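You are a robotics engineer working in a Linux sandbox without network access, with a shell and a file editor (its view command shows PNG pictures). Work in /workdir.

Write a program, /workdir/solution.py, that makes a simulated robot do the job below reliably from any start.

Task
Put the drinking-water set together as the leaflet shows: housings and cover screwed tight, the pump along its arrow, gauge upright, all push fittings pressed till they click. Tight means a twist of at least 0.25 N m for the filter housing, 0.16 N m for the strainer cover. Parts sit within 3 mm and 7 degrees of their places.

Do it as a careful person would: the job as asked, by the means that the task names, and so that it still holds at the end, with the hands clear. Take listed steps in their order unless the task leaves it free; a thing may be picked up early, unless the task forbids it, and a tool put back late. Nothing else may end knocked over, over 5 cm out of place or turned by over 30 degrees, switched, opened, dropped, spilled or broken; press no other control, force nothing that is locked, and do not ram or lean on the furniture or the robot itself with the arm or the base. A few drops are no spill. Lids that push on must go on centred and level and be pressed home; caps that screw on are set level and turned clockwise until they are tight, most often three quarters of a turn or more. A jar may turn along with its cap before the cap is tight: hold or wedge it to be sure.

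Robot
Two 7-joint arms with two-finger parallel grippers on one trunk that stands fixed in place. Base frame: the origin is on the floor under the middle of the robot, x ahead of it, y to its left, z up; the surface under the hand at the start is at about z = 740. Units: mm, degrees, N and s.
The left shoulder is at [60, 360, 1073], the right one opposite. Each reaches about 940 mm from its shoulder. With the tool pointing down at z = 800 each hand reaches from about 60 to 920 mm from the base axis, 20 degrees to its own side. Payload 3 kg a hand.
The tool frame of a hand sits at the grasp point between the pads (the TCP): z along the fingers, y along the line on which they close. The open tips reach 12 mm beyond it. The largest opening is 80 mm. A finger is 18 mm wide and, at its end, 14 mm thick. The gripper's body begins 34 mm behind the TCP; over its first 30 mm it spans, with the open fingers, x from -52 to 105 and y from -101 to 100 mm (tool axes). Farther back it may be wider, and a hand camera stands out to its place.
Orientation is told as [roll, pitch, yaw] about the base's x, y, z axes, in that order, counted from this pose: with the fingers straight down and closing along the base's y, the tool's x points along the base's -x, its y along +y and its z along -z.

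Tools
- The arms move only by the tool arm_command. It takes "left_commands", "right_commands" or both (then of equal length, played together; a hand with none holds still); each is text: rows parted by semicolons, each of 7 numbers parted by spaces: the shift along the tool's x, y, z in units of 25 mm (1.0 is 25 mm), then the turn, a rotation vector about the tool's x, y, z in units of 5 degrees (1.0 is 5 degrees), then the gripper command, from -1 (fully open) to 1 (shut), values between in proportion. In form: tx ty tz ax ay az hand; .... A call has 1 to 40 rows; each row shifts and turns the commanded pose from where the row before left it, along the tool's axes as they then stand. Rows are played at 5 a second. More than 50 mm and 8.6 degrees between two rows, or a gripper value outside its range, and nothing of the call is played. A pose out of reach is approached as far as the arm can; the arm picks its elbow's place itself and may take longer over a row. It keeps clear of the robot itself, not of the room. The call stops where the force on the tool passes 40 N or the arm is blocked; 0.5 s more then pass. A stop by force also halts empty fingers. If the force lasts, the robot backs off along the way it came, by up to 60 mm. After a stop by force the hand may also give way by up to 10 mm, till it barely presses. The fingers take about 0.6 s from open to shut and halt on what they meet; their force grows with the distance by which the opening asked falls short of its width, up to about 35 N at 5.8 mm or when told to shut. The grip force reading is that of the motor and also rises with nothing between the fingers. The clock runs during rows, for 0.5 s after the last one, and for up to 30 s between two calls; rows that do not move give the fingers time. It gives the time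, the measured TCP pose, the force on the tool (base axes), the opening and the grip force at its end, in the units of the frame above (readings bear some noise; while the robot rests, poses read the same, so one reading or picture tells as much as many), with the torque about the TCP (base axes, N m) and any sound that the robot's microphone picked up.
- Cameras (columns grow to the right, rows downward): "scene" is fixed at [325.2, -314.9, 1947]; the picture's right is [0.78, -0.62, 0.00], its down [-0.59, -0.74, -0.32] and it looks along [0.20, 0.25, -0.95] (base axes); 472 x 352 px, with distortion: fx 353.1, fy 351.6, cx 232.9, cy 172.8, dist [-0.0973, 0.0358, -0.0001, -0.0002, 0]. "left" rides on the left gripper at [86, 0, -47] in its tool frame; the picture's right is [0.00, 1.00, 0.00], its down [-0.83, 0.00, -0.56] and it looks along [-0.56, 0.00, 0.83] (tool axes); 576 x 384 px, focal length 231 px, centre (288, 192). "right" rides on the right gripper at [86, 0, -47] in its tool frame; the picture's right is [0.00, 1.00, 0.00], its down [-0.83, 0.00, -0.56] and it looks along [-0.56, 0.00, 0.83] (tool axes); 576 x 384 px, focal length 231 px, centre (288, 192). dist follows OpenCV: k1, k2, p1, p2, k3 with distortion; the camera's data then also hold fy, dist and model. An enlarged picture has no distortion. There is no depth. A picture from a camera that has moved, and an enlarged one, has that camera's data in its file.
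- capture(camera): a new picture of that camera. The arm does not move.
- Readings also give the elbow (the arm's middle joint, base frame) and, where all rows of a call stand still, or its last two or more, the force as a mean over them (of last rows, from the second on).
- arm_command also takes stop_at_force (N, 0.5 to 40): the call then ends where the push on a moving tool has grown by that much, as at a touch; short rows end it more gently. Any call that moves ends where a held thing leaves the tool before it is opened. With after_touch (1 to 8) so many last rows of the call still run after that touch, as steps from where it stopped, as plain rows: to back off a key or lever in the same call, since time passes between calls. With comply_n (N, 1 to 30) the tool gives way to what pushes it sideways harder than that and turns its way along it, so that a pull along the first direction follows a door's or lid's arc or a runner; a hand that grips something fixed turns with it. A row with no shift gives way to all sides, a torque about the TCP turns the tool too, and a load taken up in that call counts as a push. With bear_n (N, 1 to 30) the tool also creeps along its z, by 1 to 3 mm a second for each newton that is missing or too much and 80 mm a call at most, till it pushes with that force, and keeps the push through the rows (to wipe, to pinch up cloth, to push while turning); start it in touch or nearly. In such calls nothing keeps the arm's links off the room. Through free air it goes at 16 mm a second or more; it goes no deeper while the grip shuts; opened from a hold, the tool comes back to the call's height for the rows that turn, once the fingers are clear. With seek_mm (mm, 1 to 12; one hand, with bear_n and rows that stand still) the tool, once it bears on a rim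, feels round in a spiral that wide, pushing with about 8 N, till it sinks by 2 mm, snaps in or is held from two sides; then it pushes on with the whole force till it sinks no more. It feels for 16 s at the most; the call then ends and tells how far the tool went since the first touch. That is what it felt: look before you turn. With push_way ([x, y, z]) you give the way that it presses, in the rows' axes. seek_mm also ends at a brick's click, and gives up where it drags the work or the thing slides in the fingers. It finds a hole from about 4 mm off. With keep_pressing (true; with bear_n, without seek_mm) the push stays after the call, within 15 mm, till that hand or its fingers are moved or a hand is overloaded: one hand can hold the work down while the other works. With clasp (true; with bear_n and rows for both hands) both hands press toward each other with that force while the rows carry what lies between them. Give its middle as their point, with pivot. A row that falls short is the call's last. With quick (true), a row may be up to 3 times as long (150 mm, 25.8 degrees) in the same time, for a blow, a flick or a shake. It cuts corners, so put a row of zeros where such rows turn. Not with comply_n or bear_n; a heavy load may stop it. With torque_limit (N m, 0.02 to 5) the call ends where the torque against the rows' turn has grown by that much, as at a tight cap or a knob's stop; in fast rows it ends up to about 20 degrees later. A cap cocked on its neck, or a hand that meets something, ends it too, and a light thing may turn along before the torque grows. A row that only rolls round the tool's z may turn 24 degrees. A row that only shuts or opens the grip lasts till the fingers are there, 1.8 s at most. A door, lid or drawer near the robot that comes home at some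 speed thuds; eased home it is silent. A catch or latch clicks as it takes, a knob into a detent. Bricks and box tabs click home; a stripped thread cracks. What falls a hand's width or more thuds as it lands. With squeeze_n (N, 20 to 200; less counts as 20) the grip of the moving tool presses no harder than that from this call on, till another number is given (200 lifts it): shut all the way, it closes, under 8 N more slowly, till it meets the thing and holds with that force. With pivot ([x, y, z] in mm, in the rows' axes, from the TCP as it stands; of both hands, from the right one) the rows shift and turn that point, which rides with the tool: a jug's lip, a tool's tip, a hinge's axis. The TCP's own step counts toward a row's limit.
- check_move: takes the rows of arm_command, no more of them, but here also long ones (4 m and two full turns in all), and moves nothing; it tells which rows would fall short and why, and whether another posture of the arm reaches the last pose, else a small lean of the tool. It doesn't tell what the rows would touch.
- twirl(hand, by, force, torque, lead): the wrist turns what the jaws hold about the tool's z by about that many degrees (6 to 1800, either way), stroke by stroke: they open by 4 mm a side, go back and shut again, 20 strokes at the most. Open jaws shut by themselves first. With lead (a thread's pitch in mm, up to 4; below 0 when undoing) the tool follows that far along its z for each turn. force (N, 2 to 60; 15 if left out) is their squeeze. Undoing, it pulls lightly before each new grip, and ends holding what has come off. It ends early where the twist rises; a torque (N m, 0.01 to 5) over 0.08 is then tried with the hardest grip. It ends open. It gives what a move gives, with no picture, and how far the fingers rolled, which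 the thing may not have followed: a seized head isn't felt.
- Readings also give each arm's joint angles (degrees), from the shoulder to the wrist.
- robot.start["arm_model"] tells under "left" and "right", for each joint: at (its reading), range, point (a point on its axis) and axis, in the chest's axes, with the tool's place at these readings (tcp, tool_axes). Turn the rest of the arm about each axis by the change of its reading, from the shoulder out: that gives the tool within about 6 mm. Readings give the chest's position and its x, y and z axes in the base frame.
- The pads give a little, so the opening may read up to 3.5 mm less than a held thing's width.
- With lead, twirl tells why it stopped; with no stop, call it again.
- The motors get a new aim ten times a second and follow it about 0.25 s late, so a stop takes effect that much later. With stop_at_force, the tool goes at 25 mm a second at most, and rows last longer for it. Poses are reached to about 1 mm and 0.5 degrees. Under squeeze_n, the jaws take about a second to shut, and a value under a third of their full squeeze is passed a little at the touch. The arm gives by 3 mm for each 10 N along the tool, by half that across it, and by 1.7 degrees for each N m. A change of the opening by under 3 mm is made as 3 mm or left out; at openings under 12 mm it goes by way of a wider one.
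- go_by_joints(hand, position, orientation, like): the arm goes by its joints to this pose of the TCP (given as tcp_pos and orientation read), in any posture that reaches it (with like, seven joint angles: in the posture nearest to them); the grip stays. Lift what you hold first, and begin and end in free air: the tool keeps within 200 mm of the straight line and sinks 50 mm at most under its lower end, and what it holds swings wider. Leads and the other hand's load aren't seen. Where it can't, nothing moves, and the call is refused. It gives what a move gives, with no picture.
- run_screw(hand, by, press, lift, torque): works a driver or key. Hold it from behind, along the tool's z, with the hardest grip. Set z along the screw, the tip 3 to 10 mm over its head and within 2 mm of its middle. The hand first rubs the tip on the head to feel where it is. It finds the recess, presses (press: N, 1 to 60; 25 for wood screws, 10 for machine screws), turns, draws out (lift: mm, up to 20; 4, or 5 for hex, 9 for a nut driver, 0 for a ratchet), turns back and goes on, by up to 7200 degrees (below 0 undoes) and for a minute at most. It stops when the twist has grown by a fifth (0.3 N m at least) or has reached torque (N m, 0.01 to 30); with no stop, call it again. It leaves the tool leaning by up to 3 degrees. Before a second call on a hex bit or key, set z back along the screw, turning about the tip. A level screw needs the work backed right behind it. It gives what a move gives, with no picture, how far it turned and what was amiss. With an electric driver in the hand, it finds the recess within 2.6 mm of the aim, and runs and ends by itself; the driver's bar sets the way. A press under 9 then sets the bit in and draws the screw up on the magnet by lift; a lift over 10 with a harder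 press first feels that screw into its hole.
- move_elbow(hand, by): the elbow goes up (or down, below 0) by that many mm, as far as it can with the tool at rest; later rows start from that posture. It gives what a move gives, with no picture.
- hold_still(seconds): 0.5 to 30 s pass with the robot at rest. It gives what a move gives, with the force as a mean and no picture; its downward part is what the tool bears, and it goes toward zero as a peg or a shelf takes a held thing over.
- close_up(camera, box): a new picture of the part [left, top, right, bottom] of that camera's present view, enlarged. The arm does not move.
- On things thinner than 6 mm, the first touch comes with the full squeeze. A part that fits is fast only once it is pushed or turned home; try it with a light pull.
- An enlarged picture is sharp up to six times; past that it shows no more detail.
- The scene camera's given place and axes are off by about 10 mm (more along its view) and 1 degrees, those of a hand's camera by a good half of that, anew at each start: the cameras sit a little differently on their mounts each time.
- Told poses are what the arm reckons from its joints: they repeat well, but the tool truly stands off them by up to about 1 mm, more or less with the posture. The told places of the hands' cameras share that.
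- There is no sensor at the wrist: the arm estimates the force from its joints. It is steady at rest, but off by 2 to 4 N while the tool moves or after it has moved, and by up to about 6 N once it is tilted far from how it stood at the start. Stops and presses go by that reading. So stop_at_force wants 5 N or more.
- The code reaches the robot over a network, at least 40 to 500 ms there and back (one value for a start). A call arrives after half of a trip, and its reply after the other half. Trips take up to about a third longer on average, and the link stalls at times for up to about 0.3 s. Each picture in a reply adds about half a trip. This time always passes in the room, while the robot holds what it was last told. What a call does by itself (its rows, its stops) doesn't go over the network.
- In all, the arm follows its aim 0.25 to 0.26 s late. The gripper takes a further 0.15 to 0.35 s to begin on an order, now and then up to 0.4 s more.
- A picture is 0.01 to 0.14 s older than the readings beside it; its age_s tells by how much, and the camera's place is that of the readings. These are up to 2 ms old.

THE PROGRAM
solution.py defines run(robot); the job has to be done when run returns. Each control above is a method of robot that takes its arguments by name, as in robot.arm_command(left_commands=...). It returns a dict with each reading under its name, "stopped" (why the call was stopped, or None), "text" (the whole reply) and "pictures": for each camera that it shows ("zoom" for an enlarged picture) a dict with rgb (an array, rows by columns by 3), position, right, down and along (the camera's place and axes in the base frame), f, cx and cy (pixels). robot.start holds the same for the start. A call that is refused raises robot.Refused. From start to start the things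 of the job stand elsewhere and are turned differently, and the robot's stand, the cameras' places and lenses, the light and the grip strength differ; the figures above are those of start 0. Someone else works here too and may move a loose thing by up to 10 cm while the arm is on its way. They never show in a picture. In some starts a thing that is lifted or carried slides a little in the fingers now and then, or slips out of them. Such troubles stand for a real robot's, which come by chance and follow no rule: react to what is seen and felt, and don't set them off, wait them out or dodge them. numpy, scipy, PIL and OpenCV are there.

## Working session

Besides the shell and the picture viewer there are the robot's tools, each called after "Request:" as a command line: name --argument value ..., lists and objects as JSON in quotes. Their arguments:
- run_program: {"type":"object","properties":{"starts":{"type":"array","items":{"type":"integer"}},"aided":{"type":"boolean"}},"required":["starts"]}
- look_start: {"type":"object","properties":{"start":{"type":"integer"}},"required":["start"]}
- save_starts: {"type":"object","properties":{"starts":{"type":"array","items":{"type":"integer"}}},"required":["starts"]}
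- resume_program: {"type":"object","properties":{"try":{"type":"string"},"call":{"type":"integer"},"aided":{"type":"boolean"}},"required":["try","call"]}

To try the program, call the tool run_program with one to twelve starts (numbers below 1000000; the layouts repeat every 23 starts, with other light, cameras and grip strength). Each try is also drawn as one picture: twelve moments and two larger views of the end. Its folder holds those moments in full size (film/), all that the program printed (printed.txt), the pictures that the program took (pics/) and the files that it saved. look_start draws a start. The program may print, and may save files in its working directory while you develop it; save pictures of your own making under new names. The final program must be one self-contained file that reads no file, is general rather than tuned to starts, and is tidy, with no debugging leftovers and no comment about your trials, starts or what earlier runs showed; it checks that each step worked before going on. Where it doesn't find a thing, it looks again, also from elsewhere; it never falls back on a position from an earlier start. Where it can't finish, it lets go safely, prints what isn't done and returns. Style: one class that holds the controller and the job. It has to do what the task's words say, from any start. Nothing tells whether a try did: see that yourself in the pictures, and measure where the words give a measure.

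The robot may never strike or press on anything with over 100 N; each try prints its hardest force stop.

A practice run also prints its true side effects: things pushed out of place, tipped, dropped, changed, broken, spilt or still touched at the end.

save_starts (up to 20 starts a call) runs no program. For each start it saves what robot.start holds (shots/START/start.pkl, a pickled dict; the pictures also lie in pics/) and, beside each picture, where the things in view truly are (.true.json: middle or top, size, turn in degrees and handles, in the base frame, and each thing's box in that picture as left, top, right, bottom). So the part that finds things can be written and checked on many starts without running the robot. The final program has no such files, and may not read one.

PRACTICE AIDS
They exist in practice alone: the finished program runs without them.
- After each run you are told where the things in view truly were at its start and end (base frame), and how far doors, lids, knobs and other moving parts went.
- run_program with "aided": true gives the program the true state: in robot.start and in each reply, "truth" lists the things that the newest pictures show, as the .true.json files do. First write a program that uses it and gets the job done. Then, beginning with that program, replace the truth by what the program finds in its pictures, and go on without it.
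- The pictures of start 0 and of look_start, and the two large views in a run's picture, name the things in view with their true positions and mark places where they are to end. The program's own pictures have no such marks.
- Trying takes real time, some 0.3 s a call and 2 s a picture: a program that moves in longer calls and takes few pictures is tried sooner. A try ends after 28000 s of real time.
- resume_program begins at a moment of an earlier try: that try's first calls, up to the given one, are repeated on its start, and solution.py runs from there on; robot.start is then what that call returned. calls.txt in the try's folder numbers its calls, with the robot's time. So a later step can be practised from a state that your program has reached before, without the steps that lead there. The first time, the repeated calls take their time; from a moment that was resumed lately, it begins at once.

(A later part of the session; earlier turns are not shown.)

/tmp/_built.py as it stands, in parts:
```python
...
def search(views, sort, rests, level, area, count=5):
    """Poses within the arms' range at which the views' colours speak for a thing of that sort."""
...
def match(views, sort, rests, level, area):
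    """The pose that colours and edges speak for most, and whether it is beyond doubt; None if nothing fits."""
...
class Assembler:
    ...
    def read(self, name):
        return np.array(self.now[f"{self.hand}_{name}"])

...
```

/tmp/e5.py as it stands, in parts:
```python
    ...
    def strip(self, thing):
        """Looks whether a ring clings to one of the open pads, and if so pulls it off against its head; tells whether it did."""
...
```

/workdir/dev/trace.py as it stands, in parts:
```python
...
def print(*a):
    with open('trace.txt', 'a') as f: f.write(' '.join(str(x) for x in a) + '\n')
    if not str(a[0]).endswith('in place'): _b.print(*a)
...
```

```bash
cd /workdir; cat src/60_room.py
```

```text
# ---------------------------------------------------------------- room for the hand

MAP_CORNER, MAP_CELL, MAP_SIZE = np.array([100.0, -900.0]), 2.0, (600, 900)
MARGINS, MARGIN_COSTS = (2, 4, 8, 16), (np.inf, 2.0, 1.0, 0.3)
LEG_COST, LIFT = 5.0, 110.0


def height_maps(things, floor=TABLE, filled=None):
    """The heights of the things' tops, for each margin once, raised and widened by it.

    Posts and sockets that go into or round the thing filled are left out.
    """
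    heights = np.zeros(MAP_SIZE, np.float32)
    for thing in things:
        back = inverse(thing.frame)
        for solid in thing.sort.solids:
            corners = carry(thing.frame, solid.corners)
            top = np.append(corners.mean(0)[:2], corners[:, 2].max())
            if filled and distance_to(filled.sort.solids, carry(inverse(filled.frame), top)) < 0:
                continue
            low, high = np.clip((np.array([corners.min(0), corners.max(0)])[:, :2] - MAP_CORNER) // MAP_CELL + [[0], [2]], 0, MAP_SIZE).astype(int)
            window = heights[low[0]:high[0], low[1]:high[1]]
            cells = MAP_CORNER + MAP_CELL * (low + np.moveaxis(np.indices(window.shape), 0, -1))
            enter, leave = crossing(solid, carry(back, np.insert(cells, 2, top[2], axis=2)), -back[:3, 2])
            window[:] = np.maximum(window, (top[2] - enter) * (enter < leave))
    discs = [cv2.getStructuringElement(cv2.MORPH_ELLIPSE, (int(2 * margin / MAP_CELL) + 1,) * 2) for margin in MARGINS]
    return [np.maximum(cv2.dilate(heights, disc) + margin / 2, floor) for disc, margin in zip(discs, MARGINS)]


def headroom(maps, points):
    """For each map and each set of points, how far the set stays over the map."""
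    cells = np.clip(np.rint((points[..., :2] - MAP_CORNER) / MAP_CELL), 0, np.array(MAP_SIZE) - 1).astype(np.int32)
    index = cells[..., 0] * MAP_SIZE[1] + cells[..., 1]
    return np.array([(points[..., 2] - heights.ravel()[index]).min(-1) for heights in maps])


def band(profile, low, high, spacing, axis=1):
    """Points on the skin of a profile that is drawn out along a main axis."""
    corners = np.array(profile, float)
    rim = np.vstack([np.linspace(a, b, int(np.ceil(norm(b - a) / spacing)), endpoint=False) for a, b in zip(corners, np.roll(corners, 1, 0))])
    return np.vstack([np.insert(rim, axis, at, axis=1) for at in np.linspace(low, high, int(np.ceil((high - low) / spacing)) + 1)])


FINGER = np.vstack([band([(x, z) for x, _, z in solid.corners[[0, 1, 5, 4]]], *solid.corners[[0, 2], 1], 7) for solid in finger_solids(0)[3:]])
PALM = np.vstack([band([(-20, -34), (20, -34), (20, -55), (-20, -55)], -102, 102, 11),
                  band([(-22, -70), (22, -70), (25, -118), (-25, -118)], -102, 102, 17),
                  band([(46, 12), (23, 104), (-23, 104), (-46, 12), (-43, -20), (-24, -41), (0, -47), (24, -41), (43, -20)], -160, -104, 14, axis=2),
                  band([(-52, -45), (-20, -45), (-20, -85), (-52, -85)], -17, 17, 12),
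                  band([(100, -52), (112, -71), (93, -85), (20, -102), (20, -90), (76, -66)], -17, 17, 12),
                  *(circle(49, (0, 0, z), count=12) for z in (-180, -205, -230, -260, -290))])
BOWL = np.vstack([circle(np.cos(dip), (0, 0, -np.sin(dip)), count=count) for dip, count in ((0, 12), (0.7, 10), (1.3, 4))])


def hand_points(tools, *openings):
    """Points on the hand at tool poses, with the fingers at each of the openings."""
    fingers = [carry(tools, FINGER * (1, side, 1)) + side * np.reshape(opening, (-1, 1, 1)) / 2 * tools[:, None, :3, 1]
               for opening in openings for side in (-1, 1)]
    return np.concatenate([carry(tools, PALM)] + fingers, 1)


def wrist_points(arm):
    """Points on the lower side of the wrist and the forearm."""
    forearm = arm.elbow - arm.wrist
    return np.concatenate([(arm.wrist + share * forearm)[:, None] + radius * BOWL for share, radius in ((0, 85), (0.3, 75), (0.6, 75))], 1)


def backed_off(tools, distance=35.0):
    """Tool poses drawn back as steeply as the fingers can slide off what is between them."""
    return shifted(tools, distance * unit(Z - tools[..., 2:3, 1] * tools[..., :3, 1]))


def awkwardness(tools):
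    """What speaks against tool poses that lean far or have the camera below the fingers."""
    tilts = angle_between(tools[:, :3, 2], -Z)
    return (tilts / 75) ** 2 + 6 * ramp(tilts, 50, 80) + np.maximum(-tools[:, 2, 0], 0)


def tool_costs(maps, tools, widths, openings):
    """For each hand and tool pose how awkward it is to come down there; inf where it can't be done."""
    widths, openings = (np.broadcast_to(values, len(tools)) for values in (widths, openings))
    costs = np.where(reach_left(tools) > 0, awkwardness(tools), np.inf)
    for part in batches(np.isfinite(costs).any(0)):
        touching = headroom(maps, hand_points(tools[part], widths[part], openings[part])) < 1
        costs[:, part] += np.where(touching.T, MARGIN_COSTS, 0).max(1)
    for part in batches(np.isfinite(costs).any(0) & (np.abs(tools[:, 2, 1]) > 0.1)):
        costs[:, part] += np.where(headroom(maps[:1], hand_points(backed_off(tools[part]), openings[part]))[0] < 1, np.inf, 0)
    for cost, hand in zip(costs, SIDES):
        for lift in (0, LIFT):
            for part in batches(np.isfinite(cost)):
                stance = posture(hand, shifted(tools[part], lift * Z))
                clear = headroom(maps[-1:], wrist_points(arm_at(hand, stance.joints)))[0] > 0
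                cost[part] += np.where(clear, 0.25 * stance.strain, np.inf)
    return costs


def batches(chosen, size=1000):
    numbers = np.flatnonzero(chosen)
    return [numbers[first:first + size] for first in range(0, len(numbers), size)]


def plan_route(maps, hand, joints, tool, openings, load):
    """Joint readings along the lowest way by the joints to over a tool pose; None if no way is clear.

    The way begins over the tool's present place. load: the points of a held thing in the tool's frame.
    """
    start = arm_at(hand, joints).tool
    levels = np.arange(min(start[2, 3], tool[2, 3]), 1150, 20.0)
    ends = [posture(hand, shifted(end, np.maximum(levels - end[2, 3], 0)[:, None] * Z), like)
            for end, like in ((start, joints), (tool, posture(hand, tool).joints))]
    for level, first, last, strain in zip(levels, ends[0].joints, ends[1].joints, ends[0].strain + ends[1].strain):
        path = np.linspace(joints if level <= start[2, 3] else first, last, 37)
        arm = arm_at(hand, path)
        points = np.concatenate([hand_points(arm.tool, *openings), wrist_points(arm), carry(arm.tool, load)], 1)
        if np.isfinite(strain) and headroom(maps[-1:], points).min() > 12:
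            return path
    return None


# ---------------------------------------------------------------- planning

def misgivings(tools, failed):
    """What speaks against tool poses that are like some that have failed."""
    probes = [(0, 50, 0), (0, -50, 0), (0, 0, -100)]
    return sum(4 * ramp(norm(carry(tools, probes) - carry(tool, probes)).max(-1), 30, 8) for tool in failed)


def hold_costs(maps, sort, holds, frames, steepest, letting_go=False, failed=()):
    """For a thing at each of the poses and each mode (a hand and a hold): the cost and the tool's pose.

    steepest: how far the line on which the jaws close may slope.
    """
    spins = pose(axes=about(2, np.arange(sort.spins) * 360 / sort.spins))
    tools = frames[:, None, None] @ spins @ np.array([hold.frame for hold in holds])[:, None]
    slopes = np.abs(tools[..., 2, 1])
    usable = (slopes < steepest) & (tools[..., 2, 2] < -0.2)
    widths, openings, extras = np.array([(hold.release - 9, hold.release, hold.cost) if letting_go else (hold.width, hold.opening, hold.cost)
                                         for hold in holds]).T[:, np.nonzero(usable)[1]]
    costs = np.full((len(SIDES),) + usable.shape, np.inf)
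    costs[:, usable] = tool_costs(maps, tools[usable], widths, openings) + extras / 2 + 6 * slopes[usable] + misgivings(tools[usable], failed)
    tools = np.take_along_axis(tools[None], costs.argmin(-1)[..., None, None, None], 3)[:, :, :, 0]
    return Record(costs=np.hstack(costs.min(-1)), tools=np.concatenate(tools, 1))


def body_points(thing):
    """Points a little inside a resting thing's skin."""
    model = thing.sort.shape
    points = carry(thing.frame, np.vstack([outline(model, 1e4 * axis)[0] for axis in (X, Y)]))
    return points - 4 * unit((points - carry(thing.frame, model.middle)) * (1, 1, 0)) + 3 * Z


def odd_pick(maps, thing, lengthwise):
    """The best grasp of a lying round thing among all places, leans and rolls, also askew, so that the closing jaws turn it."""
    own, skin = height_maps([thing], floor=0)[:1], carry(inverse(thing.frame), body_points(thing))
    body, random = max(thing.sort.solids, key=lambda solid: (solid.half[0], solid.half[2])), np.random.default_rng(0)
    if lengthwise:
        width, radius = 2 * thing.sort.shape.middle[2], thing.sort.solids[0].radii[0]
        ranges = [(width / 2,) * 2, (90, 90), (-radius - 8, radius + 8), (-15, 15)]
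    else:
        width, radius, room = 2 * body.half[0], 0, body.half[2] - 0.3 * body.half.min()
        ranges = [(body.centre[2] - room, body.centre[2] + room), (25, 155), (0, 0), (-30, 30)]
    low, high = np.array(ranges + [heading(-thing.frame[2]) + (-32, 32) * np.ones(2), (0, 11), (-6, 6), (width + 7, min(width + 24, 80)), (-1, 1)]).T
    trials = random.uniform(low, high, (5000, len(low)))
    for share in (0.15, 0.1, 0.06, 0.04, 0.02, 0.01, 0):
        height, lean, sideways, skew, spin, offset, aside, opening, flip = trials.T
        frames = pose(axes=about(2, spin)) @ pose(np.c_[-offset, sideways, height], about(1, -lean) @ DOWN @ about(2, 180 * (flip > 0) + 90 * lengthwise))
        tools = thing.frame @ frames
        tools = pose(tools[:, :3, 3] + aside[:, None] * tools[:, :3, 1] * (1, 1, 0), about(2, skew) @ tools[:, :3, :3])
        points = hand_points(tools, opening, width)
        gaps = [headroom(maps[:1], points)[0] - 2, headroom(own, hand_points(tools, opening))[0] - 1,
                headroom(maps[:1], carry(tools @ inverse(frames), skin))[0], reach_left(tools).max(0) - 3]
        bite = np.minimum(12 * np.sin(np.radians(lean)) + 9 * np.abs(np.cos(np.radians(lean))) - offset, 9 - np.abs(sideways)) + radius
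        flaws = 5 * ramp(bite, 9, 1) ** 2 + np.abs(skew) / 10 + np.abs(aside) / 6 + np.abs(height - body.centre[2]) / 40 + 6 * np.abs(tools[:, 2, 1])
        flaws += misgivings(tools, thing.failed)
        marks = flaws + awkwardness(tools) + 2 * (headroom(maps[1:2], points)[0] < 1) + 3 * np.sqrt(np.maximum(-np.array(gaps), 0)).sum(0)
        best = np.argsort(marks)[:150]
        trials = np.vstack([trials[best], np.clip(random.normal(np.repeat(trials[best], 9, 0), share * (high - low)), low, high)])
    costs = tool_costs(maps, tools[best], width, opening[best]) + np.where(np.min(gaps, 0) > -0.5, 1 + flaws, np.inf)[best]
    number = costs.min(0).argmin()
    opening = opening[best[number]]
    return Record(hold=Record(frame=frames[best[number]], width=width, opening=opening, release=min(width + 10, opening), cost=4.0),
                  costs=costs[:, number], tool=tools[best[number]])


def pick_costs(others, thing, thorough=True):
    """The holds for taking a thing and, for each mode, the cost and the tool's pose."""
    sort, maps = thing.sort, height_maps(others)
    usual = hold_costs(maps, sort, sort.holds, thing.frame[None], 0.55, failed=thing.failed)
    odd = Record(hold=sort.holds[0], costs=np.inf, tool=np.eye(4))
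    if thorough and usual.costs.min() > 3.5 and sort.spins == ROUND and abs(thing.frame[2, 2]) < 0.3:
        ways = (False, True)[:1 + (sort.shape.middle[2] < 36)]
        odd = min((odd_pick(maps, thing, lengthwise) for lengthwise in ways), key=lambda pick: pick.costs.min())
    ends = len(sort.holds) * np.array([1, 2])
    return Record(holds=sort.holds + [odd.hold], costs=np.insert(usual.costs[0], ends, odd.costs), tools=np.insert(usual.tools[0], ends, odd.tool, 0))


def pick_cost(others, thing, thorough=True):
    return pick_costs(others, thing, thorough).costs.min()


def lay_poses(maps, sort, count=12):
    """Poses in which a thing may be put down on the roomiest spots of the table."""
    room = cv2.distanceTransform(np.uint8(maps[0] <= TABLE), cv2.DIST_L2, 5)[::5, ::5] * MAP_CELL
    grid = MAP_CORNER + 5 * MAP_CELL * np.moveaxis(np.indices(room.shape), 0, -1)
    near = (grid[..., 0] > 380) & (shoulder_distance(grid) < 700) & (np.abs(grid[..., 1]) < 480)
    appeal = np.where(near & (room > min(sort.shape.reach, 45) + 22), np.minimum(room, 100) - 0.2 * norm(grid - (520, 0)), -np.inf)
    frames = []
    while count and np.isfinite(appeal.max()):
        cell = np.unravel_index(appeal.argmax(), appeal.shape)
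        for rest in sort.rests[:sort.lays]:
            repeats = sort.spins if abs(rest[2, 2]) > 0.99 else 1
            frames += [resting(sort.shape, turn(yaw * Z) @ rest, grid[cell], TABLE) for yaw in np.arange(0, 360 / repeats, 30)]
        appeal[norm(grid - grid[cell]) < 80] = -np.inf
        count -= 1
    return np.array(frames).reshape(-1, 4, 4)


def plan_leg(others, sort, holds, starting, goal, lay=False):
    """The next carry on the cheapest way to the goal; None if there is no way.

    starting: what it costs to begin in each mode. With lay, this carry has to end on the table.
    """
    final = hold_costs(height_maps(others, filled=Record(sort=sort, frame=goal)), sort, holds, goal[None], 0.55, letting_go=True)
    onward, direct = np.full(len(starting), np.inf), final.costs[0] + (np.inf if lay else 0)
    if (starting + direct).min() > starting.min() + LEG_COST:
        maps = height_maps(others)
        spots = lay_poses(maps, sort)
        laid = hold_costs(maps, sort, holds, spots, 0.2)
        for _ in range(3 * bool(len(spots))):
            remaining = (laid.costs + np.minimum(final.costs[0], onward)).min(1) + LEG_COST * (3 if sort is GAUGE else 1)
            onward = (laid.costs + remaining[:, None]).min(0)
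    total = starting + np.minimum(direct, onward)
    mode = total.argmin()
    if not np.isfinite(total[mode]):
        return None
    hold, last = holds[mode % len(holds)], direct[mode] <= onward[mode]
    tool = final.tools[0, mode] if last else laid.tools[(laid.costs[:, mode] + remaining).argmin(), mode]
    return Record(cost=total[mode], mode=mode, hand=list(SIDES)[mode // len(holds)], hold=hold, last=last, target=tool @ inverse(hold.frame))


def pushers(middle, way, top):
    """Tool poses and openings for pushing a thing one way, each at many places along that way."""
    bearings = [heading(middle - shoulder) for shoulder in SHOULDERS.values()]
    bearings = [0, *bearings, *(bearing + wrap(4 * (heading(way) - bearing)) / 4 for bearing in bearings)]
    axes = np.array([turn(bearing * Z) @ turn(-tilt * Y) @ DOWN @ turn(yaw * Z)
                     for bearing in np.unique(np.round(bearings)) for tilt in (0, 12, 22, 30, 38) for yaw in range(0, 360, 90)])
    for opening in (0.0, 80.0):
        lowest = hand_points(pose(axes=axes), opening)[..., 2].min(1)
        for height in (2.5, 0.3 * (top - TABLE), 0.55 * (top - TABLE)):
            places = middle * (1, 1, 0) + (TABLE + height - lowest)[:, None, None] * Z + np.arange(-96, 50, 3.0)[:, None] * way
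            yield from ((tools, opening) for tools in pose(places, axes[:, None]))


def plan_push(others, thing):
    """A straight push with the fingers that leaves a thing where it can be taken; None if there is none."""
    sort, middle, hull = thing.sort, carry(thing.frame, thing.sort.shape.middle), carry(thing.frame, thing.sort.shape.hull)
    maps, own, best = height_maps(others), height_maps([thing], floor=0)[:1], None
    body, distances = body_points(thing), np.arange(10, 220, 10.0)
    for axis in thing.frame[:3, :3].T[np.abs(thing.frame[2, :3]) < 0.5]:
        rolls = sort.spins == ROUND and abs(axis @ thing.frame[:3, 2]) + abs(thing.frame[2, 2]) < 0.5
        for way in unit(np.outer((1, -1), axis * (1, 1, 0))):
            free = np.minimum.accumulate(headroom(maps[:1], body + distances[:, None, None] * way)[0]) > 0
            gains = np.array([pick_cost(others, Record(sort=sort, frame=shifted(thing.frame, distance * way), failed=[]), False) + distance / 30 + 3 * rolls
                              if clear and distance % 20 == 0 else np.inf for distance, clear in zip(distances, free)])
            if not np.isfinite(gains.min()):
                continue
            for tools, opening in pushers(middle, way, hull[:, 2].max()):
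                gaps = headroom(own, hand_points(tools, opening))[0]
                starts = np.flatnonzero((np.minimum(gaps[:-7], gaps[1:-6]) > 0) & (gaps[2:-5] <= 0) & (gaps[7:] < -8))
                for start in tools[starts]:
                    path = shifted(start, np.append(0, distances + 7)[:, None] * way)
                    if headroom(maps[:1], hand_points(path[:1], opening)).min() < 1:
                        continue
                    totals = np.maximum.accumulate(tool_costs(maps, path, opening, opening), 1)[:, 1:] + gains
                    totals += opening / 40 + 10 * np.abs(start[:3, :2].T @ way).min()
                    side, index = np.unravel_index(totals.argmin(), totals.shape)
                    if totals.min() < (best.cost if best else np.inf):
                        best = Record(cost=totals.min(), hand=list(SIDES)[side], opening=opening, tool=start, end=path[index + 1],
                                      target=shifted(thing.frame, distances[index] * way))
    return best
```

```bash
cd /workdir; ls runs | tr '\n' ' '; echo; grep -l "slipped\|left the tool" runs/*/trace.txt runs/*/printed.txt 2>/dev/null | wc -l; cat dev/trace.py; cat dev/an.py; cat dev/replay.py; cat dev/mk.py
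```

```text
003_start1 004_start0 005_start0 006_start0 007_start0 008_start0 009_start1 010_start12 010_start13 010_start18 010_start2 010_start20 010_start22 010_start3 010_start5 010_start6 010_start7 011_start0 012_start0 013_start0 014_start0 015_start0 016_start0 017_start0 018_start0 019_start0 020_start0 021_start0 022_start0 023_start0 024_start0 025_start0 026_start0 027_start0 028_start0 029_start0 030_start0 031_start0 032_start0 033_start0 034_start0 035_start12 035_start2 035_start5 035_start7 036_start5 037_start12 038_start12 039_start1 039_start10 039_start4 039_start6 039_start8 039_start9 040_start11 040_start14 040_start15 040_start16 040_start17 040_start19 040_start21 041_start10 041_start3 041_start4 041_start6 042_start10 043_start10 044_start10 045_start3 046_start14 046_start15 046_start19 046_start3 046_start8 047_start3 048_start19 049_start26 049_start27 049_start28 049_start32 049_start35 049_start42 050_start35 051_start26 052_start26 053_start26 054_start23 054_start34 054_start36 054_start39 054_start40 054_start58 055_start39 056_start39 057_start39 058_start39 059_start39 060_start39 061_start39 062_start26 062_start36 062_start39 062_start40 063_start41 063_start43 063_start44 063_start45 063_start49 063_start62 064_start44 065_start44 066_start44 067_start44 068_start44 069_start44 070_start47 070_start48 070_start50 070_start51 070_start53 070_start64 070_start67 070_start68 
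31


# ---------------- dev tracing
import time as _time, pickle as _pickle, traceback as _tb
np.set_printoptions(precision=1, suppress=True, linewidth=220)
_D = [0]
_N = [0]
_PIC = [0]
def _f(fr):
    if fr is None: return 'None'
    return '%s ax%s yaw%.0f' % (fr[:3, 3], np.round(fr[:3, 2] * 100), heading(fr[:3, 0]))
def _desc(t): return '%d%s%s' % (round(angle_between(t[:3, 2], -Z)), '' if abs(t[2, 0]) < .05 else 'h' if t[2, 0] > 0 else 'l', 'r' if abs(t[2, 1]) > .1 else '')
import builtins as _b
_LOG = []
def _p(*a):
    with open('trace.txt', 'a') as f: f.write('  ' * _D[0] + ' '.join(str(x) for x in a) + '\n')
def print(*a):
    with open('trace.txt', 'a') as f: f.write(' '.join(str(x) for x in a) + '\n')
    if not str(a[0]).endswith('in place'): _b.print(*a)
def _wrap(name, before=None, after=None):
    old = getattr(Assembler, name)
    def new(s, *a, **k):
        if before: _p('>', name, 't=%.0f c=%d' % (s.now['time'], _N[0]), before(s, *a, **k))
        _D[0] += 1
        try: r = old(s, *a, **k)
        finally: _D[0] -= 1
        if after: _p('<', name, after(s, r, *a, **k))
        return r
    setattr(Assembler, name, new)
_oldcall = Assembler.call
def _call(s, control, **k):
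    _N[0] += 1
    try: r = _oldcall(s, control, **k)
    except s.robot.Refused as e:
        _p('REFUSED', control, e); raise
    o = {a: b for a, b in k.items() if not a.endswith('commands') and a not in ('position', 'orientation', 'like', 'hand')}
    if r or s.now.get('heard') or control == 'twirl' or 'bear_n' in o or 'squeeze_n' in o:
        _p('.', control, o, 'c=%d t=%.1f' % (_N[0], s.now['time']), 'tcp', s.read('tcp_pos'), 'F', s.read('force'), 'w', s.read('grip_width'), 'heard', s.now.get('heard'), 'rolled', s.now.get('fingers rolled'), 'STOP', r and r.split(': ')[-1][:48])
    return r
Assembler.call = _call
_oldview = Assembler.view_of
def _view(s, p):
    _N[0] += 1; _PIC[0] += 1
    return _oldview(s, p)
Assembler.view_of = _view
_LOUD = [0]
_oldfit = fit_pose
_FITS = []
def fit_pose(views, model, frame, spread, **k):
    r = _oldfit(views, model, frame, spread, **k)
    if _LOUD[0]:
        _p('fit pic%d' % _PIC[0], 'plate' if model is PLATE else '', 'score %.2f n%d' % (r.score, r.count), r.values)
        v = views[0]
        im = np.clip(v.rgb[:, :, ::-1], 0, 255).astype('u1').copy()
        for q in seen_edges(v, model, r.frame).spots: cv2.circle(im, tuple((q * 8).round().astype(int).tolist()), 5, (0, 255, 255), -1, cv2.LINE_AA, 3)
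        _FITS.append(1); cv2.imwrite('f%03d_%d.jpg' % (_PIC[0], len(_FITS)), im, [1, 80])
    return r
def _loud(name):
    old = getattr(Assembler, name)
    def new(s, *a, **k):
        _LOUD[0] += 1
        try: return old(s, *a, **k)
        finally: _LOUD[0] -= 1
    setattr(Assembler, name, new)
for _n in ('measure', 'sight_seat', 'check_hold', 'tuck'): _loud(_n)
def _state(s):
    return dict(mounts=s.mounts, plates=s.plates, bench=s.bench, hand=s.hand, openings=s.openings, things=[(t.sort.name, t.frame, t.lost, t.loose) for t in s.things])
def _save(s, *a, **k):
    _pickle.dump(_state(s), open('state%04d.pkl' % _N[0], 'wb')); return ''
_wrap('survey', lambda s: '', lambda s, r: _save(s) + str({h: (s.mounts[h][:3, 3], turn_of(s.mounts[h][:3, :3]), _f(s.plates[h])) for h in SIDES}) + ''.join('\n    %s %s' % (t.sort.name, _f(t.frame)) for t in s.things))
_wrap('mount', lambda s, st: _save(s) + '%d %s' % (st.number, st.sort.name), lambda s, r, st: r)
_wrap('bring', lambda s, l: '%s %s %s>%s mode %d cost %.1f last %s from %s to %s' % (l.thing.sort.name, l.hand, _desc(l.tool), _desc(l.target @ l.hold.frame), l.mode, l.cost, l.last, _f(l.thing.frame), _f(l.target)), lambda s, r, l: r)
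_wrap('shove', lambda s, p: '%s %s %s open %d by %s' % (p.thing.sort.name, p.hand, _desc(p.tool), p.opening, (p.target - p.thing.frame)[:3, 3]), lambda s, r, p: _f(p.thing.frame))
_wrap('take', None, lambda s, r, l: '%s %s w %s' % (r, _f(l.thing.frame), s.read('grip_width')))
_wrap('seek', lambda s, t: t.sort.name, lambda s, r, t: '%s %s' % (t.lost, _f(t.frame)))
_wrap('lower', None, lambda s, r, tool, *a, **k: '%s off %s F %s' % (r < 3, (s.tool() - tool)[:3, 3], s.read('force')))
_wrap('tuck', lambda s, *a: '', lambda s, r, *a: r)
_wrap('fasten', None, lambda s, r, t, st: '%s %s' % (r, carry(inverse(s.goal_of(st, st.seat, s.plates[s.hand])), t.frame[:3, 3])))
_wrap('replan_held', lambda s, l, lay: 'grip off %s %s' % ((s.held.grip - l.hold.frame)[:3, 3], turn_of(l.hold.frame[:3, :3].T @ s.held.grip[:3, :3])), lambda s, r, l, lay: l.last)
_wrap('screw', lambda s, *a: '', lambda s, r, *a: r)
_wrap('press', lambda s, *a: '', lambda s, r, *a: r)
_wrap('set_down', lambda s: '')
_wrap('look_round', lambda s, p, *a: p)
_oldhang = fit_hanging
def fit_hanging(v, seat):
    l, _LOUD[0] = _LOUD[0], 0
    r = _oldhang(v, seat); _LOUD[0] = l
    _p('hanging %.2f high at %.0f' % (r.score, heading(-r.frame[:3, 2]))); return r
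_oldmatch = match
def match(views, sort, *a):
    h = _oldmatch(views, sort, *a)
    _p('match', sort.name, h and '%.2f %.2f %s %s' % (h.share, h.score, h.sure, _f(h.frame)))
    return h
_oldcal = calibrate
def calibrate(v, p):
    r = _oldcal(v, p); _p('calibrate', len(v), r and (r.score, r.values, np.sqrt(np.diag(r.doubt)))); return r
_KINDS = {k.name: k for k in [BASE, LEAFLET] + SEARCH_ORDER}
def run(robot):
    s = Assembler(robot)
    try:
        if RESUME:
            st = _pickle.loads(bytes.fromhex(RESUME))
            def survey():
                s.mounts, s.plates, s.bench, s.hand, s.openings, s.floor = st['mounts'], st['plates'], st['bench'], st['hand'], st['openings'], TABLE
                for name, fr, lost, loose in st['things']:
                    s.note(_KINDS[name], fr); s.things[-1].lost, s.things[-1].loose = lost, loose
            s.survey = survey
            _N[0] = st['calls']
            if st['first']: s.clear_the_back = lambda: None
        else: st = dict(first=0)
        old = s.mount
        s.mount = lambda step: old(step) if st['first'] <= step.number < UNTIL else step.number == UNTIL and _save(s) or True
        if 'experiment' in globals(): s.survey(); experiment(s)
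        else: s.run()
    except Exception:
        print(_tb.format_exc())
    print('cpu %.0f calls %d' % (_time.process_time(), _N[0]))
_wrap('slip_on', None, lambda s, r, tool, *a: 'off %s w %s' % ((s.tool() - tool)[:3, 3], s.read('grip_width')))
_wrap('rock_loose', lambda s, *a: '', lambda s, r, *a: r)
"""an.py RUN [start..]: anomalies in the traces"""
import sys,glob,re
for d in sorted(glob.glob('/workdir/runs/%s_start*'%sys.argv[1])):
    if len(sys.argv)>2 and d.split('start')[-1] not in sys.argv[2:]: continue
    print('=====',d); L=open(d+'/trace.txt').read().split('\n'); step=''
    for i,l in enumerate(L):
        s=l.strip(); show=False
        if s.startswith('> mount'): step=' '.join(s.split()[4:6])
        if 'STOP' in s and not re.search('STOP (None|the force on the tool changed|the twist at the wrist rose)',s): show=True; s=re.sub(r' heard None| rolled None','',s)
        if re.match(r'(< (take|lower|fasten|mount|screw|press|tuck) (False|None)|> (seek|shove|replan|look_round|set_down)|< seek|REFUSED|Trace|  File|\w*Error)',s): show=True
        if s and not re.match(r'[<>.]|fit |match |calib|.*: in place',s) and not l.startswith('    '): show=True
        if 'heard' in s and not re.search('heard (None|snap )',s): show=True
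        if show: print('%4d [%s] %s'%(i+1,step,s[:190]))
"""helpers to replay searches on a run's pictures"""
import sys; sys.path.insert(0,'/workdir/dev')
from lib import *
K={k.name:k for k in [BASE,LEAFLET]+SEARCH_ORDER}
def state(d,n=None):
    fs=sorted(glob.glob('/workdir/runs/%s/state*.pkl'%d)); st=pickle.load(open(fs[0] if n is None else '/workdir/runs/%s/state%04d.pkl'%(d,n),'rb'))
    s=Assembler(Record(start={})); s.mounts,s.plates,s.bench=st['mounts'],st['plates'],st['bench']
    for name,fr,lost,loose in st['things']:
        s.note(K[name],fr); s.things[-1].lost,s.things[-1].loose=lost,loose
    return s
def view(s,f):
    h='left' if 'left' in f else 'right'
    v=make_view(load(f),s.mounts[h]); v.blockers=[(finger_solids(80,1.5),v.told@inverse(CAMERA))]; return v
def pics(d,lo=1,hi=9999): return [f for f in sorted(glob.glob('/workdir/runs/%s/pics/*t.png'%d)) if lo<=int(os.path.basename(f).split('_')[0])<=hi]
def fr(f): return '%s ax%s yaw%.0f'%(f[:3,3].round(1),np.round(f[:3,2]*100),heading(f[:3,0]))
def pic(d,n):
    """the trace's picN"""
    return [f for f in sorted(glob.glob('/workdir/runs/%s/pics/*.png'%d),key=lambda f:int(os.path.basename(f).split('_')[0])) if not os.path.basename(f).startswith('000')][n-1]
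"""mk.py [rundir call] [--until N] : builds a traced solution.py (optionally resuming from a saved state)"""
import sys,glob,pickle,re,os,py_compile
a=sys.argv[1:]; until=99
if '--until' in a: i=a.index('--until'); until=int(a[i+1]); del a[i:i+2]
res=''; exp=''
if '--exp' in a: i=a.index('--exp'); exp=open(a[i+1]).read(); del a[i:i+2]
if a:
    d=glob.glob('/workdir/runs/%s*'%a[0])[0]; st=pickle.load(open(glob.glob(d+'/**/state%04d.pkl'%int(a[1]),recursive=True)[0],'rb')); st['calls']=int(a[1])
    st['first']=sum(1 for n,f,l,loose in st['things'] if not loose)-4
    for h in ('mounts','plates'): st[h]={k:v.tolist() for k,v in st[h].items()}
    res=pickle.dumps(st,protocol=2) and None
    import numpy as np
    for h in ('mounts','plates'): st[h]={k:np.array(v) for k,v in st[h].items()}
    res=pickle.dumps(st).hex()
src=''.join(open(f).read() for f in sorted(glob.glob('/workdir/src/*.py')))
open('/workdir/solution.py','w').write(src+open('/workdir/dev/trace.py').read()+'RESUME=%r\nUNTIL=%d\n'%(res,until)+exp)
py_compile.compile('/workdir/solution.py',doraise=True)
```

```bash
cd /workdir; cat src/10_geom.py; cat dev/lib.py; cat dev/mc.py
```

```text
# ---------------------------------------------------------------- poses

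X, Y, Z = np.eye(3)
DOWN = np.diag([-1.0, 1.0, -1.0])
inverse = np.linalg.inv


def turn(vector):
    """Rotation matrix (or matrices) of a rotation vector in degrees."""
    return Rotation.from_rotvec(np.radians(vector)).as_matrix()


def turn_of(matrix):
    return np.degrees(Rotation.from_matrix(matrix).as_rotvec())


def pose(place=(0, 0, 0), axes=np.eye(3)):
    place, axes = np.asarray(place, float), np.asarray(axes, float)
    result = np.zeros(np.broadcast_shapes(place.shape[:-1], axes.shape[:-2]) + (4, 4))
    result[..., :3, :3], result[..., :3, 3], result[..., 3, 3] = axes, place, 1
    return result


def carry(frame, points):
    """Points of a frame (or of each of many frames) in the frame's parent."""
    points = np.asarray(points, float)
    place = frame[..., :3, 3] if points.ndim == 1 else frame[..., None, :3, 3]
    return points @ np.swapaxes(frame[..., :3, :3], -1, -2) + place


def shifted(frame, by):
    return pose(frame[..., :3, 3] + by, frame[..., :3, :3])


def nudge(step):
    """The small motion [shift, turn]."""
    return pose(step[:3], turn(step[3:6]))


def norm(vectors):
    return np.linalg.norm(vectors, axis=-1)


def unit(vectors):
    return vectors / np.maximum(norm(vectors), 1e-9)[..., None]


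def angle_between(a, b):
    return np.degrees(np.arccos(np.clip(np.sum(unit(a) * unit(b), -1), -1, 1)))


def is_near(a, b, distance, angle):
    """Whether two poses differ by no more than a distance and an angle."""
    return norm(a[:3, 3] - b[:3, 3]) <= distance and norm(turn_of(a[:3, :3].T @ b[:3, :3])) <= angle


def heading(vector):
    return np.degrees(np.arctan2(vector[..., 1], vector[..., 0]))


def wrap(angle):
    return (angle + 180) % 360 - 180


# ---------------------------------------------------------------- shapes

def rod(colour, radius, start, end, at=(0, 0), axis=2, taper=None, rims=(0, 1)):
    """A cylinder along a main axis; with taper, the radius at its end, a cone."""
    radii = radius, radius if taper is None else taper
    centre = np.insert(np.array(at, float), axis, (start + end) / 2)
    half = np.insert(np.full(2, float(max(radii))), axis, (end - start) / 2)
    ends = [circle(radii[i], np.insert(np.array(at, float), axis, (start, end)[i]), axis) for i in (0, 1)]
    return Record(colour=colour, centre=centre, half=half, axis=axis, radii=radii,
                  rims=[ends[i] for i in rims], corners=np.vstack(ends))


def block(colour, xs, ys, zs):
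    low, high = np.array([xs, ys, zs], float).T
    corners = np.where(np.indices((2, 2, 2)).reshape(3, -1).T, high, low)
    return Record(colour=colour, centre=(low + high) / 2, half=(high - low) / 2, axis=None, corners=corners)


def circle(radius, centre, axis=2, count=24):
    angles = np.linspace(0, 2 * np.pi, count, endpoint=False)
    return np.insert(radius * np.c_[np.cos(angles), np.sin(angles)], axis, 0, axis=1) + centre


def spot(colour, radius, centre, facing=1):
    """A round mark or hole on a level face."""
    return Record(colour=colour, corners=circle(radius, centre), facing=facing, round=True)


def patch(colour, corners, height):
    """A flat mark on an upper face."""
    corners = np.array([(x, y, height) for x, y in corners], float)
    return Record(colour=colour, corners=corners, facing=1, round=False)


def along_line(a, b, spacing):
    count = max(2, int(round(norm(b - a) / spacing)))
    return a + (np.arange(count)[:, None] + 0.5) / count * (b - a), np.tile(unit(b - a), (count, 1))


def along_circle(corners, spacing):
    centre = corners.mean(0)
    u, v = corners[0] - centre, corners[len(corners) // 4] - centre
    angles = np.linspace(0, 2 * np.pi, max(10, int(round(2 * np.pi * norm(u) / spacing))), endpoint=False)[:, None]
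    return centre + np.cos(angles) * u + np.sin(angles) * v, unit(np.cos(angles) * v - np.sin(angles) * u)


def shape(solids, marks=(), spacing=2.0, clear=False):
    """A rigid thing of solids and flat marks, with points and tangents along its fixed edges."""
    edges = []
    for solid in solids:
        if solid.axis is None:
            edges += [along_line(solid.corners[i], solid.corners[i | bit], spacing)
                      for i in range(8) for bit in (1, 2, 4) if not i & bit]
        else:
            edges += [along_circle(rim, spacing) for rim in solid.rims]
    for mark in marks:
        mark.bearer = np.argmin([distance_to([solid], mark.corners).max() for solid in solids])
        if mark.round:
            edges.append(along_circle(mark.corners, spacing))
        else:
            edges += [along_line(a, b, spacing) for a, b in zip(mark.corners, np.roll(mark.corners, 1, 0))]
    hull = np.vstack([solid.corners for solid in solids])
    low, high = hull.min(0), hull.max(0)
    return Record(solids=solids, marks=marks, spacing=spacing, clear=clear, hull=hull,
                  middle=(low + high) / 2, reach=norm(hull - (low + high) / 2).max(),
                  points=np.vstack([e[0] for e in edges]), tangents=np.vstack([e[1] for e in edges]))


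def crossing(solid, starts, rays, shrink=0.0):
    """How far along each ray it enters a solid and how far it leaves it; it misses where the first is greater."""
    starts, rays, half = starts - solid.centre, rays + 1e-7, np.maximum(solid.half - shrink, 0.05)
    a, b = (-half - starts) / rays, (half - starts) / rays
    enter, leave = np.minimum(a, b).max(-1), np.maximum(a, b).min(-1)
    if solid.axis is not None:
        s, d = np.delete(starts, solid.axis, -1), np.delete(rays, solid.axis, -1)
        square = (d * d).sum(-1)
        nearest = -(s * d).sum(-1) / square
        room = (min(solid.radii) - shrink) ** 2 - ((s + nearest[..., None] * d) ** 2).sum(-1)
        span = np.sign(room) * np.sqrt(np.abs(room) / square)
        enter, leave = np.maximum(enter, nearest - span), np.minimum(leave, nearest + span)
    return enter, leave


def hidden(solids, points, eye):
    """Which points have one of the solids between themselves and the eye."""
    result = np.zeros(len(points), bool)
    for solid in solids:
        enter, leave = crossing(solid, points, eye - points, 0.3)
        result |= np.maximum(enter, 0) < np.minimum(leave, 1)
    return result


def outline(model, eye):
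    """Points and tangents of a shape's edges and of its round solids' flanks as seen from the eye."""
    points, tangents = [model.points], [model.tangents]
    for solid in model.solids:
        if solid.axis is None or solid.half[solid.axis] < 0.9:
            continue
        axis = np.eye(3)[solid.axis]
        toward = (eye - solid.centre) * (1 - axis)
        cosine = np.mean(solid.radii) / max(norm(toward), 1e-6)
        if cosine < 0.9:
            for side in (-1, 1):
                out = cosine * unit(toward) + side * np.sqrt(1 - cosine ** 2) * np.cross(axis, unit(toward))
                line = along_line(solid.centre - axis * solid.half + solid.radii[0] * out,
                                  solid.centre + axis * solid.half + solid.radii[1] * out, model.spacing)
                points.append(line[0])
                tangents.append(line[1])
    return np.vstack(points), np.vstack(tangents)


def distance_to(solids, points):
    """Signed distance of points from the nearest of the solids."""
    result = np.full(points.shape[:-1], np.inf)
    for solid in solids:
        offset = np.abs(points - solid.centre)
        if solid.axis is None:
            excess = offset - solid.half
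        else:
            u, v = (i for i in range(3) if i != solid.axis)
            excess = np.stack([np.hypot(offset[..., u], offset[..., v]) - max(solid.radii),
                               offset[..., solid.axis] - solid.half[solid.axis]], -1)
        result = np.minimum(result, norm(np.maximum(excess, 0)) + np.minimum(excess.max(-1), 0))
    return result


import glob,json,os,sys,time,pickle
_src=''.join(open(f).read() for f in sorted(glob.glob('/workdir/src/*.py')))
open('/tmp/_built.py','w').write(_src)
exec(compile(_src,'/tmp/_built.py','exec'))
np.set_printoptions(precision=2,suppress=True,linewidth=200)
def load(f):
    d=json.load(open(f[:-4]+'.json')); d={k:np.array(v) if isinstance(v,list) else v for k,v in d.items()}
    d['rgb']=cv2.imread(f)[:,:,::-1].copy(); return d
def overlay(view,items,scale=1,gain=1.0):
    im=cv2.resize(np.clip(view.rgb[:,:,::-1]*gain,0,255).astype('u1'),None,fx=scale,fy=scale,interpolation=cv2.INTER_CUBIC)
    for m,fr in items:
        e=seen_edges(view,m,fr)
        for s in e.spots: cv2.circle(im,tuple((((s+.5)*scale-.5)*8).round().astype(int).tolist()),6,(0,255,255),-1,cv2.LINE_AA,3)
    return im
def mont(ims,cols,out='/tmp/m.png',scale=1.0):
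    ims=[cv2.imread(i) if isinstance(i,str) else i for i in ims]
    h,w=ims[0].shape[:2]
    ims=[cv2.resize(i,(int(w*scale),int(h*scale)),interpolation=cv2.INTER_AREA if scale<1 else cv2.INTER_CUBIC) for i in ims]
    while len(ims)%cols: ims.append(ims[0]*0)
    cv2.imwrite(out,np.vstack([np.hstack(ims[i:i+cols]) for i in range(0,len(ims),cols)]))
def fit_dims(views,build,dims,frame,spread,viewspread=(.5,.5,.5,.1,.1,.1),spans=(4,3,2,1.5,1.2,1),sd=1.5,contrast=12,mountspread=None,fixed=()):
    """dev: fit dimensions, pose, per-view errors"""
    names=[k for k in dims if k not in fixed]; dims=dict(dims); d0=dict(dims); n=len(names)
    groups={}
    gi=[groups.setdefault(tuple(v.told[:3,3].round(-1)),len(groups)) for v in views]
    G=len(groups); x=np.zeros(n+12+6*G)
    sp=np.r_[[sd]*n,np.maximum(spread,1e-3),mountspread or [1e-3]*6,list(viewspread)*G]
    base=[v.camera.copy() for v in views]
    def cam(x,i): return base[i]@nudge(x[n+6:n+12])@nudge(x[n+12+6*gi[i]:n+18+6*gi[i]])
    def fr(x): return shifted(pose(frame[:3,3],turn(x[n+3:n+6])@frame[:3,:3]),x[n:n+3])
    def mk(x): return build(Record(**{**d0,**{k:d0[k]+x[j] for j,k in enumerate(names)}}))
    for span in spans:
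        m=mk(x); ms=[]
        for j in range(n):
            y=x.copy(); y[j]+=1e-4; ms.append(mk(y))
        R=[];Pl=[];W=[];F=[]
        for i,v in enumerate(views):
            v.camera=cam(x,i); f=fr(x); e=seen_edges(v,m,f)
            if len(e.points)<4: continue
            J=np.zeros((len(e.points),len(x))); eye=carry(inverse(f),v.camera[:3,3])
            for j in range(n):
                p=outline(ms[j],eye)[0]
                if len(p)==len(e.keep): J[:,j]=((pixels(v,carry(f,p[e.keep]))-e.spots)*e.normals).sum(1)/e.scale*1e4
            for j in list(range(n,n+12))+list(range(n+12+6*gi[i],n+18+6*gi[i])):
                y=x.copy(); y[j]+=1e-4
                J[:,j]=((pixels(v,carry(fr(y),e.points),cam(y,i))-e.spots)*e.normals).sum(1)/e.scale*1e4
            a,b=find_steps(v,e,span,contrast); R.append(J*sp);Pl.append(a);W.append(b);F.append(np.full(len(a),.5/e.scale))
        R,Pl,W,F=(np.concatenate(q) for q in (R,Pl,W,F)); ch=np.zeros(len(x))
        for w in np.geomspace(span/3,span/6,8):
            w=np.hypot(w,F); l=agreement(Pl,W,R@ch,w[:,None]); s=l/(l.sum(1,keepdims=True)+.25); t=.3/w**2
            M=R.T@(R*(t*s.sum(1))[:,None])+np.eye(len(x)); ch=np.linalg.solve(M,R.T@(t*(s*Pl).sum(1))-x/sp)
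        x=x+ch*sp
    for i,v in enumerate(views): v.camera=cam(x,i)
    sdv=np.sqrt(np.diag(np.linalg.inv(M)))*sp
    print(', '.join('%s=%.2f(%.2f)'%(k,d0[k]+x[j],sdv[j]) for j,k in enumerate(names)))
    print('pose',fr(x)[:3,3],turn_of(fr(x)[:3,:3]),'mount',x[n+6:n+12],'view rms',x[n+12:].reshape(-1,6).std(0),'score',l.max(1).mean())
    return mk(x),fr(x)
def dataset(D):
    d=json.load(open(D+'/data.json')); V={}; Zs=[]
    for l in d['log']:
        v=make_view(load(D+'/'+l['file']+'.png'),np.eye(4)); v.hand=l['hand']; v.tool=np.array(l['tool']); v.blockers=[(finger_solids(80,12),v.tool)]; v.log=l
        if l['kind']=='full': V[l['hand'],l['pose']]=v
        else: Zs.append(v)
    return V,Zs,d['things']
RUNS=sorted(os.path.dirname(r) for r in glob.glob('/workdir/runs/0[01]*_start*/data.json'))
"""mc.py mode seed0 seed1 : random drops (d) or moves (m) of the next part, planned offline from saved states"""
import sys,os; os.environ['OMP_NUM_THREADS']=os.environ['OPENBLAS_NUM_THREADS']='1'
sys.path.insert(0,'/workdir/dev')
args=sys.argv[1:]; sys.argv=sys.argv[:1]
from sim import *
FS=sorted(glob.glob('/workdir/dev/states/*.pkl'))
def case(mode,seed):
    r=np.random.default_rng(seed)
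    while True:
        f=FS[r.integers(len(FS))]; st=pickle.load(open(f,'rb'))
        s=S(Record(start={})); s.mounts,s.plates,s.bench,s.floor,s.hand=st['mounts'],st['plates'],st['bench'],TABLE,st['hand']
        for name,fr,lost,loose in st['things']:
            s.note(K[name],fr); s.things[-1].lost,s.things[-1].loose=lost,loose
        n=sum(1 for t in s.things if not t.loose)-4
        if not 0<n<len(STEPS): continue
        step=STEPS[n]; ths=[t for t in s.things if t.sort is step.sort and t.loose and not t.lost]
        if not ths: continue
        th=ths[r.integers(len(ths))]
        for t in ths:
            if t is not th: t.loose=False
        maps=height_maps(s.others(th)); mid=carry(th.frame,th.sort.shape.middle)
        for _ in range(30):
            if mode=='d':
                a=r.uniform(0,1)*(r.uniform()<.6); p=(mid*(1-a)+a*s.goal_of(step)[:3,3])[:2]+r.normal(0,50,2)
                rests=[x for x in th.sort.rests if abs(x[2,2])<.9] or th.sort.rests
                if r.uniform()<.2: rests=th.sort.rests
                fr=resting(th.sort.shape,turn(r.uniform(0,360)*Z)@rests[r.integers(len(rests))]@turn(r.uniform(0,360)*Z*(th.sort is GAUGE)),p,TABLE)
            else:
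                a=r.uniform(0,6.28); p=mid[:2]+r.uniform(30,100)*np.array([np.cos(a),np.sin(a)])
                fr=resting(th.sort.shape,turn(r.uniform(-25,25)*Z)@th.frame[:3,:3],p,TABLE)
            pts=carry(fr,np.vstack([outline(th.sort.shape,1e4*ax)[0] for ax in (X,Y)]))
            if headroom(maps[:1] if mode=='d' else maps[2:3],pts+2*Z)[0]>0 and shoulder_distance(p)<(900 if mode=='d' else 960):
                th.frame=fr; return s,th,step,os.path.basename(f)
if __name__=='__main__':
    seeds=range(int(args[1]),int(args[2])) if args[1]!='=' else map(int,args[2:])
    for seed in seeds:
        s,th,step,f=case(args[0],seed); t0=time.time(); m=carry(th.frame,th.sort.shape.middle); ax=th.frame[:3,2]
        try: s.mount(step); ok='ok'
        except RuntimeError: ok='FAIL'
        print(seed,ok,nm(th.sort),m[:2].round(),'rel',(m-s.plates['right'][:3,3])[:2].round(),'r%.0f'%shoulder_distance(m[:2]),'ax',(ax*100).round(),'%.0fs'%(time.time()-t0),s.out,flush=True)
```

```bash
cd /workdir; cat > dev/drops.py <<'E'
import glob,re
for f in sorted(glob.glob('/workdir/runs/*/trace.txt'))+sorted(glob.glob('/workdir/runs/03[5-9]*/printed.txt')):
    L=open(f).read().split('\n'); last=''; lt=''
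    for i,l in enumerate(L):
        s=l.strip()
        if s.startswith('> bring'): last=s
        if 'squeeze_n' in s: lt=re.search(r't=([\d.]+)',s).group(1)
        if ('STOP' in s and ('left the' in s or 'held thing' in s)) or 'has slipped out' in s:
            m=re.match(r'> bring t=\d+ c=\d+ (.*?) mode.*last (\w+) from (\[.*?\]).* to (\[.*?\])',last)
            found=[x.strip() for x in L[i:i+60] if x.strip().startswith('< seek')]
            t=re.search(r't=([\d.]+) tcp (\[.*?\])',s)
            print(f.split('/')[-2],m.groups() if m else last[:50], 'dt %.1f'%(float(t.group(1))-float(lt)) if t else '', t.group(2) if t else s, found[0][7:60] if found else '')
E
python3 dev/drops.py
```

```text
042_start10  dt 0.0 [ 738.2 -596.7  806.6] 
046_start19 ('seal ring left 30h>30h', 'True', '[754.4 175.4 747.3]', '[ 711.5 -161.7  778.9]') dt 0.0 [754.4 176.4 755.3] True [ 711.3 -249.4  809.6] ax[  1.  -0. 100.] yaw-10
046_start19 ('seal ring right 15h>15h', 'True', '[665.  181.4 746.7]', '[ 711.4 -249.7  778.9]')  the seal ring has slipped out True [ 711.3 -249.4  809.6] ax[  1.  -0. 100.] yaw-10
049_start35 ('black cartridge left 15h>15h', 'True', '[469.4 140.  740. ]', '[712.4 -50.3 783.5]') dt 3.9 [511.4 109.6 893.7] False [482.4 126.  757.1] ax[-83.  55.  -0.] yaw-34
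049_start35 ('orange cartridge right 0>0', 'True', '[454.4  12.8 740. ]', '[ 712.3 -138.3  783.5]') dt 3.7 [536.  -13.1 891.4] False [498.9  -4.2 740. ] ax[  0.  -0. 100.] yaw21
049_start42 ('seal ring right 0>0', 'True', '[580.  40. 740.]', '[ 712.1 -250.   779.4]') dt 13.5 [ 711.  -249.2  809. ] 
049_start42 ('filter housing right 0>0', 'False', '[ 755.5 -721.4  769.3]', '[ 480.  -202.5  767.5]') dt 3.0 [ 740.  -672.5  898. ] False [ 743.3 -754.5  767.5] ax[-29.  96.   0.] yaw10
054_start23 ('pump right 15h>15h', 'True', '[ 715.3 -421.5  740.4]', '[625.1 -49.9 765.8]') dt 4.6 [ 664.8 -126.2  967. ] False [ 760.4 -329.8  763.1] ax[-26.  95. -15.] yaw10
054_start34 ('black cartridge left 15h>15h', 'True', '[587.  406.4 740.8]', '[711.7 -98.8 784.4]') dt 3.3 [586.6 405.9 930.1] False [611.  393.2 757. ] ax[ 88. -48.  -0.] yaw151
054_start34 ('filter housing left 48h>42l', 'True', '[404.5 216.3 767.5]', '[711.6 -10.8 778.4]') dt 2.9 [482.  175.3 878.9] False [400.3 218.8 770.7] ax[ 87. -50.  -0.] yaw150
054_start34 ('filter housing right 0>0', 'False', '[ 778.7 -495.8  767.5]', '[456.2  -5.5 767.5]') dt 2.9 [ 818.4 -524.8  877.4] False [ 778.2 -476.5  769.3] ax[ 78. -62.  -0.] yaw14
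054_start34 ('link pipe right 50h>40l', 'True', '[ 479.8 -208.4  749. ]', '[624.7 -43.3 804.6]') dt 6.6 [ 545.1 -215.5  877.1] False [ 541.7 -176.7  748.9] ax[ 11. -99.  -0.] yaw11
054_start36 ('filter housing left 34h>55l', 'True', '[659.9 301.5 767.5]', '[712.2  37.6 778.3]') dt 2.7 [676.3 219.3 901.6] False [671.6 283.9 770.5] ax[ 22. -97.  -0.] yaw103
055_start39 ('seal ring left 15h>15h', 'True', '[655.5 355.2 747.4]', '[ 712.8 -137.8  778.9]')  raise RuntimeError(f"the {thing.sort.name} has slipped out") 
055_start39 ('seal ring left 15h>15h', 'True', '[655.5 355.2 747.4]', '[ 712.8 -137.8  778.9]')  RuntimeError: the seal ring has slipped out 
063_start41 ('white cartridge left 0>0', 'True', '[719.5 432.1 740.6]', '[712.1  38.6 784.4]') dt 4.2 [734.4 124.8 888.9] False [841.7 158.8 757. ] ax[ 13. -99.   0.] yaw-83
063_start44 ('white cartridge left 0>0', 'True', '[468.   44.1 740.2]', '[712.8  36.5 784.5]') dt 3.4 [467.2  44.3 890.6] False [459.5  35.7 757.2] ax[-62. -78.   0.] yaw-129
070_start47 ('seal ring left 0>0', 'True', '[737.  315.5 748.2]', '[712.  -11.9 778.9]') dt 6.5 [712.1 -11.7 817.5] True [712.1 -12.  807.7] ax[  8. -32.  94.] yaw-75
070_start47 ('filter housing right 9lr>9lr', 'False', '[ 788.  -174.9  767.5]', '[364.5 -13.7 767.5]') dt 6.1 [412.4 -36.9 930.2] False [275.5 -14.5 767.6] ax[ 92. -40.   0.] yaw-24
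070_start47 ('strainer cover left 48h>42l', 'True', '[562.9 178.3 761. ]', '[625.   37.2 773.1]') dt 2.7 [581.2 216.  872.6] False [677.2 227.  760.2] ax[-94.  33.  -0.] yaw-19
070_start47 ('strainer cover left 48h>42l', 'True', '[677.2 227.  760.2]', '[625.   37.2 773.1]') dt 3.1 [636.1 239.8 914.8] False [514.7 278.4 760.1] ax[-95.  30.  -0.] yaw-25
070_start67 ('green hose tail right 50h>40l', 'True', '[398.2 -60.4 749. ]', '[ 711.8 -202.1  773.7]') dt 3.6 [410.4 -39.5 952.5] False [443.7  44.3 749.6] ax[44. 90. -0.] yaw-116
070_start68 ('seal ring right 0>0', 'True', '[550. 170. 740.]', '[ 762.4 -150.1  779.1]') dt 4.5 [ 752.8 -122.6  849.7] True [ 752.2 -119.9  835.3] ax[  1.  -0. 100.] yaw61Traceback (most recent call last):
  File "/workdir/dev/drops.py", line 7, in <module>
    if 'squeeze_n' in s: lt=re.search(r't=([\d.]+)',s).group(1)
                            ^^^^^^^^^^^^^^^^^^^^^^^^^^^^^^^^
AttributeError: 'NoneType' object has no attribute 'group'
```

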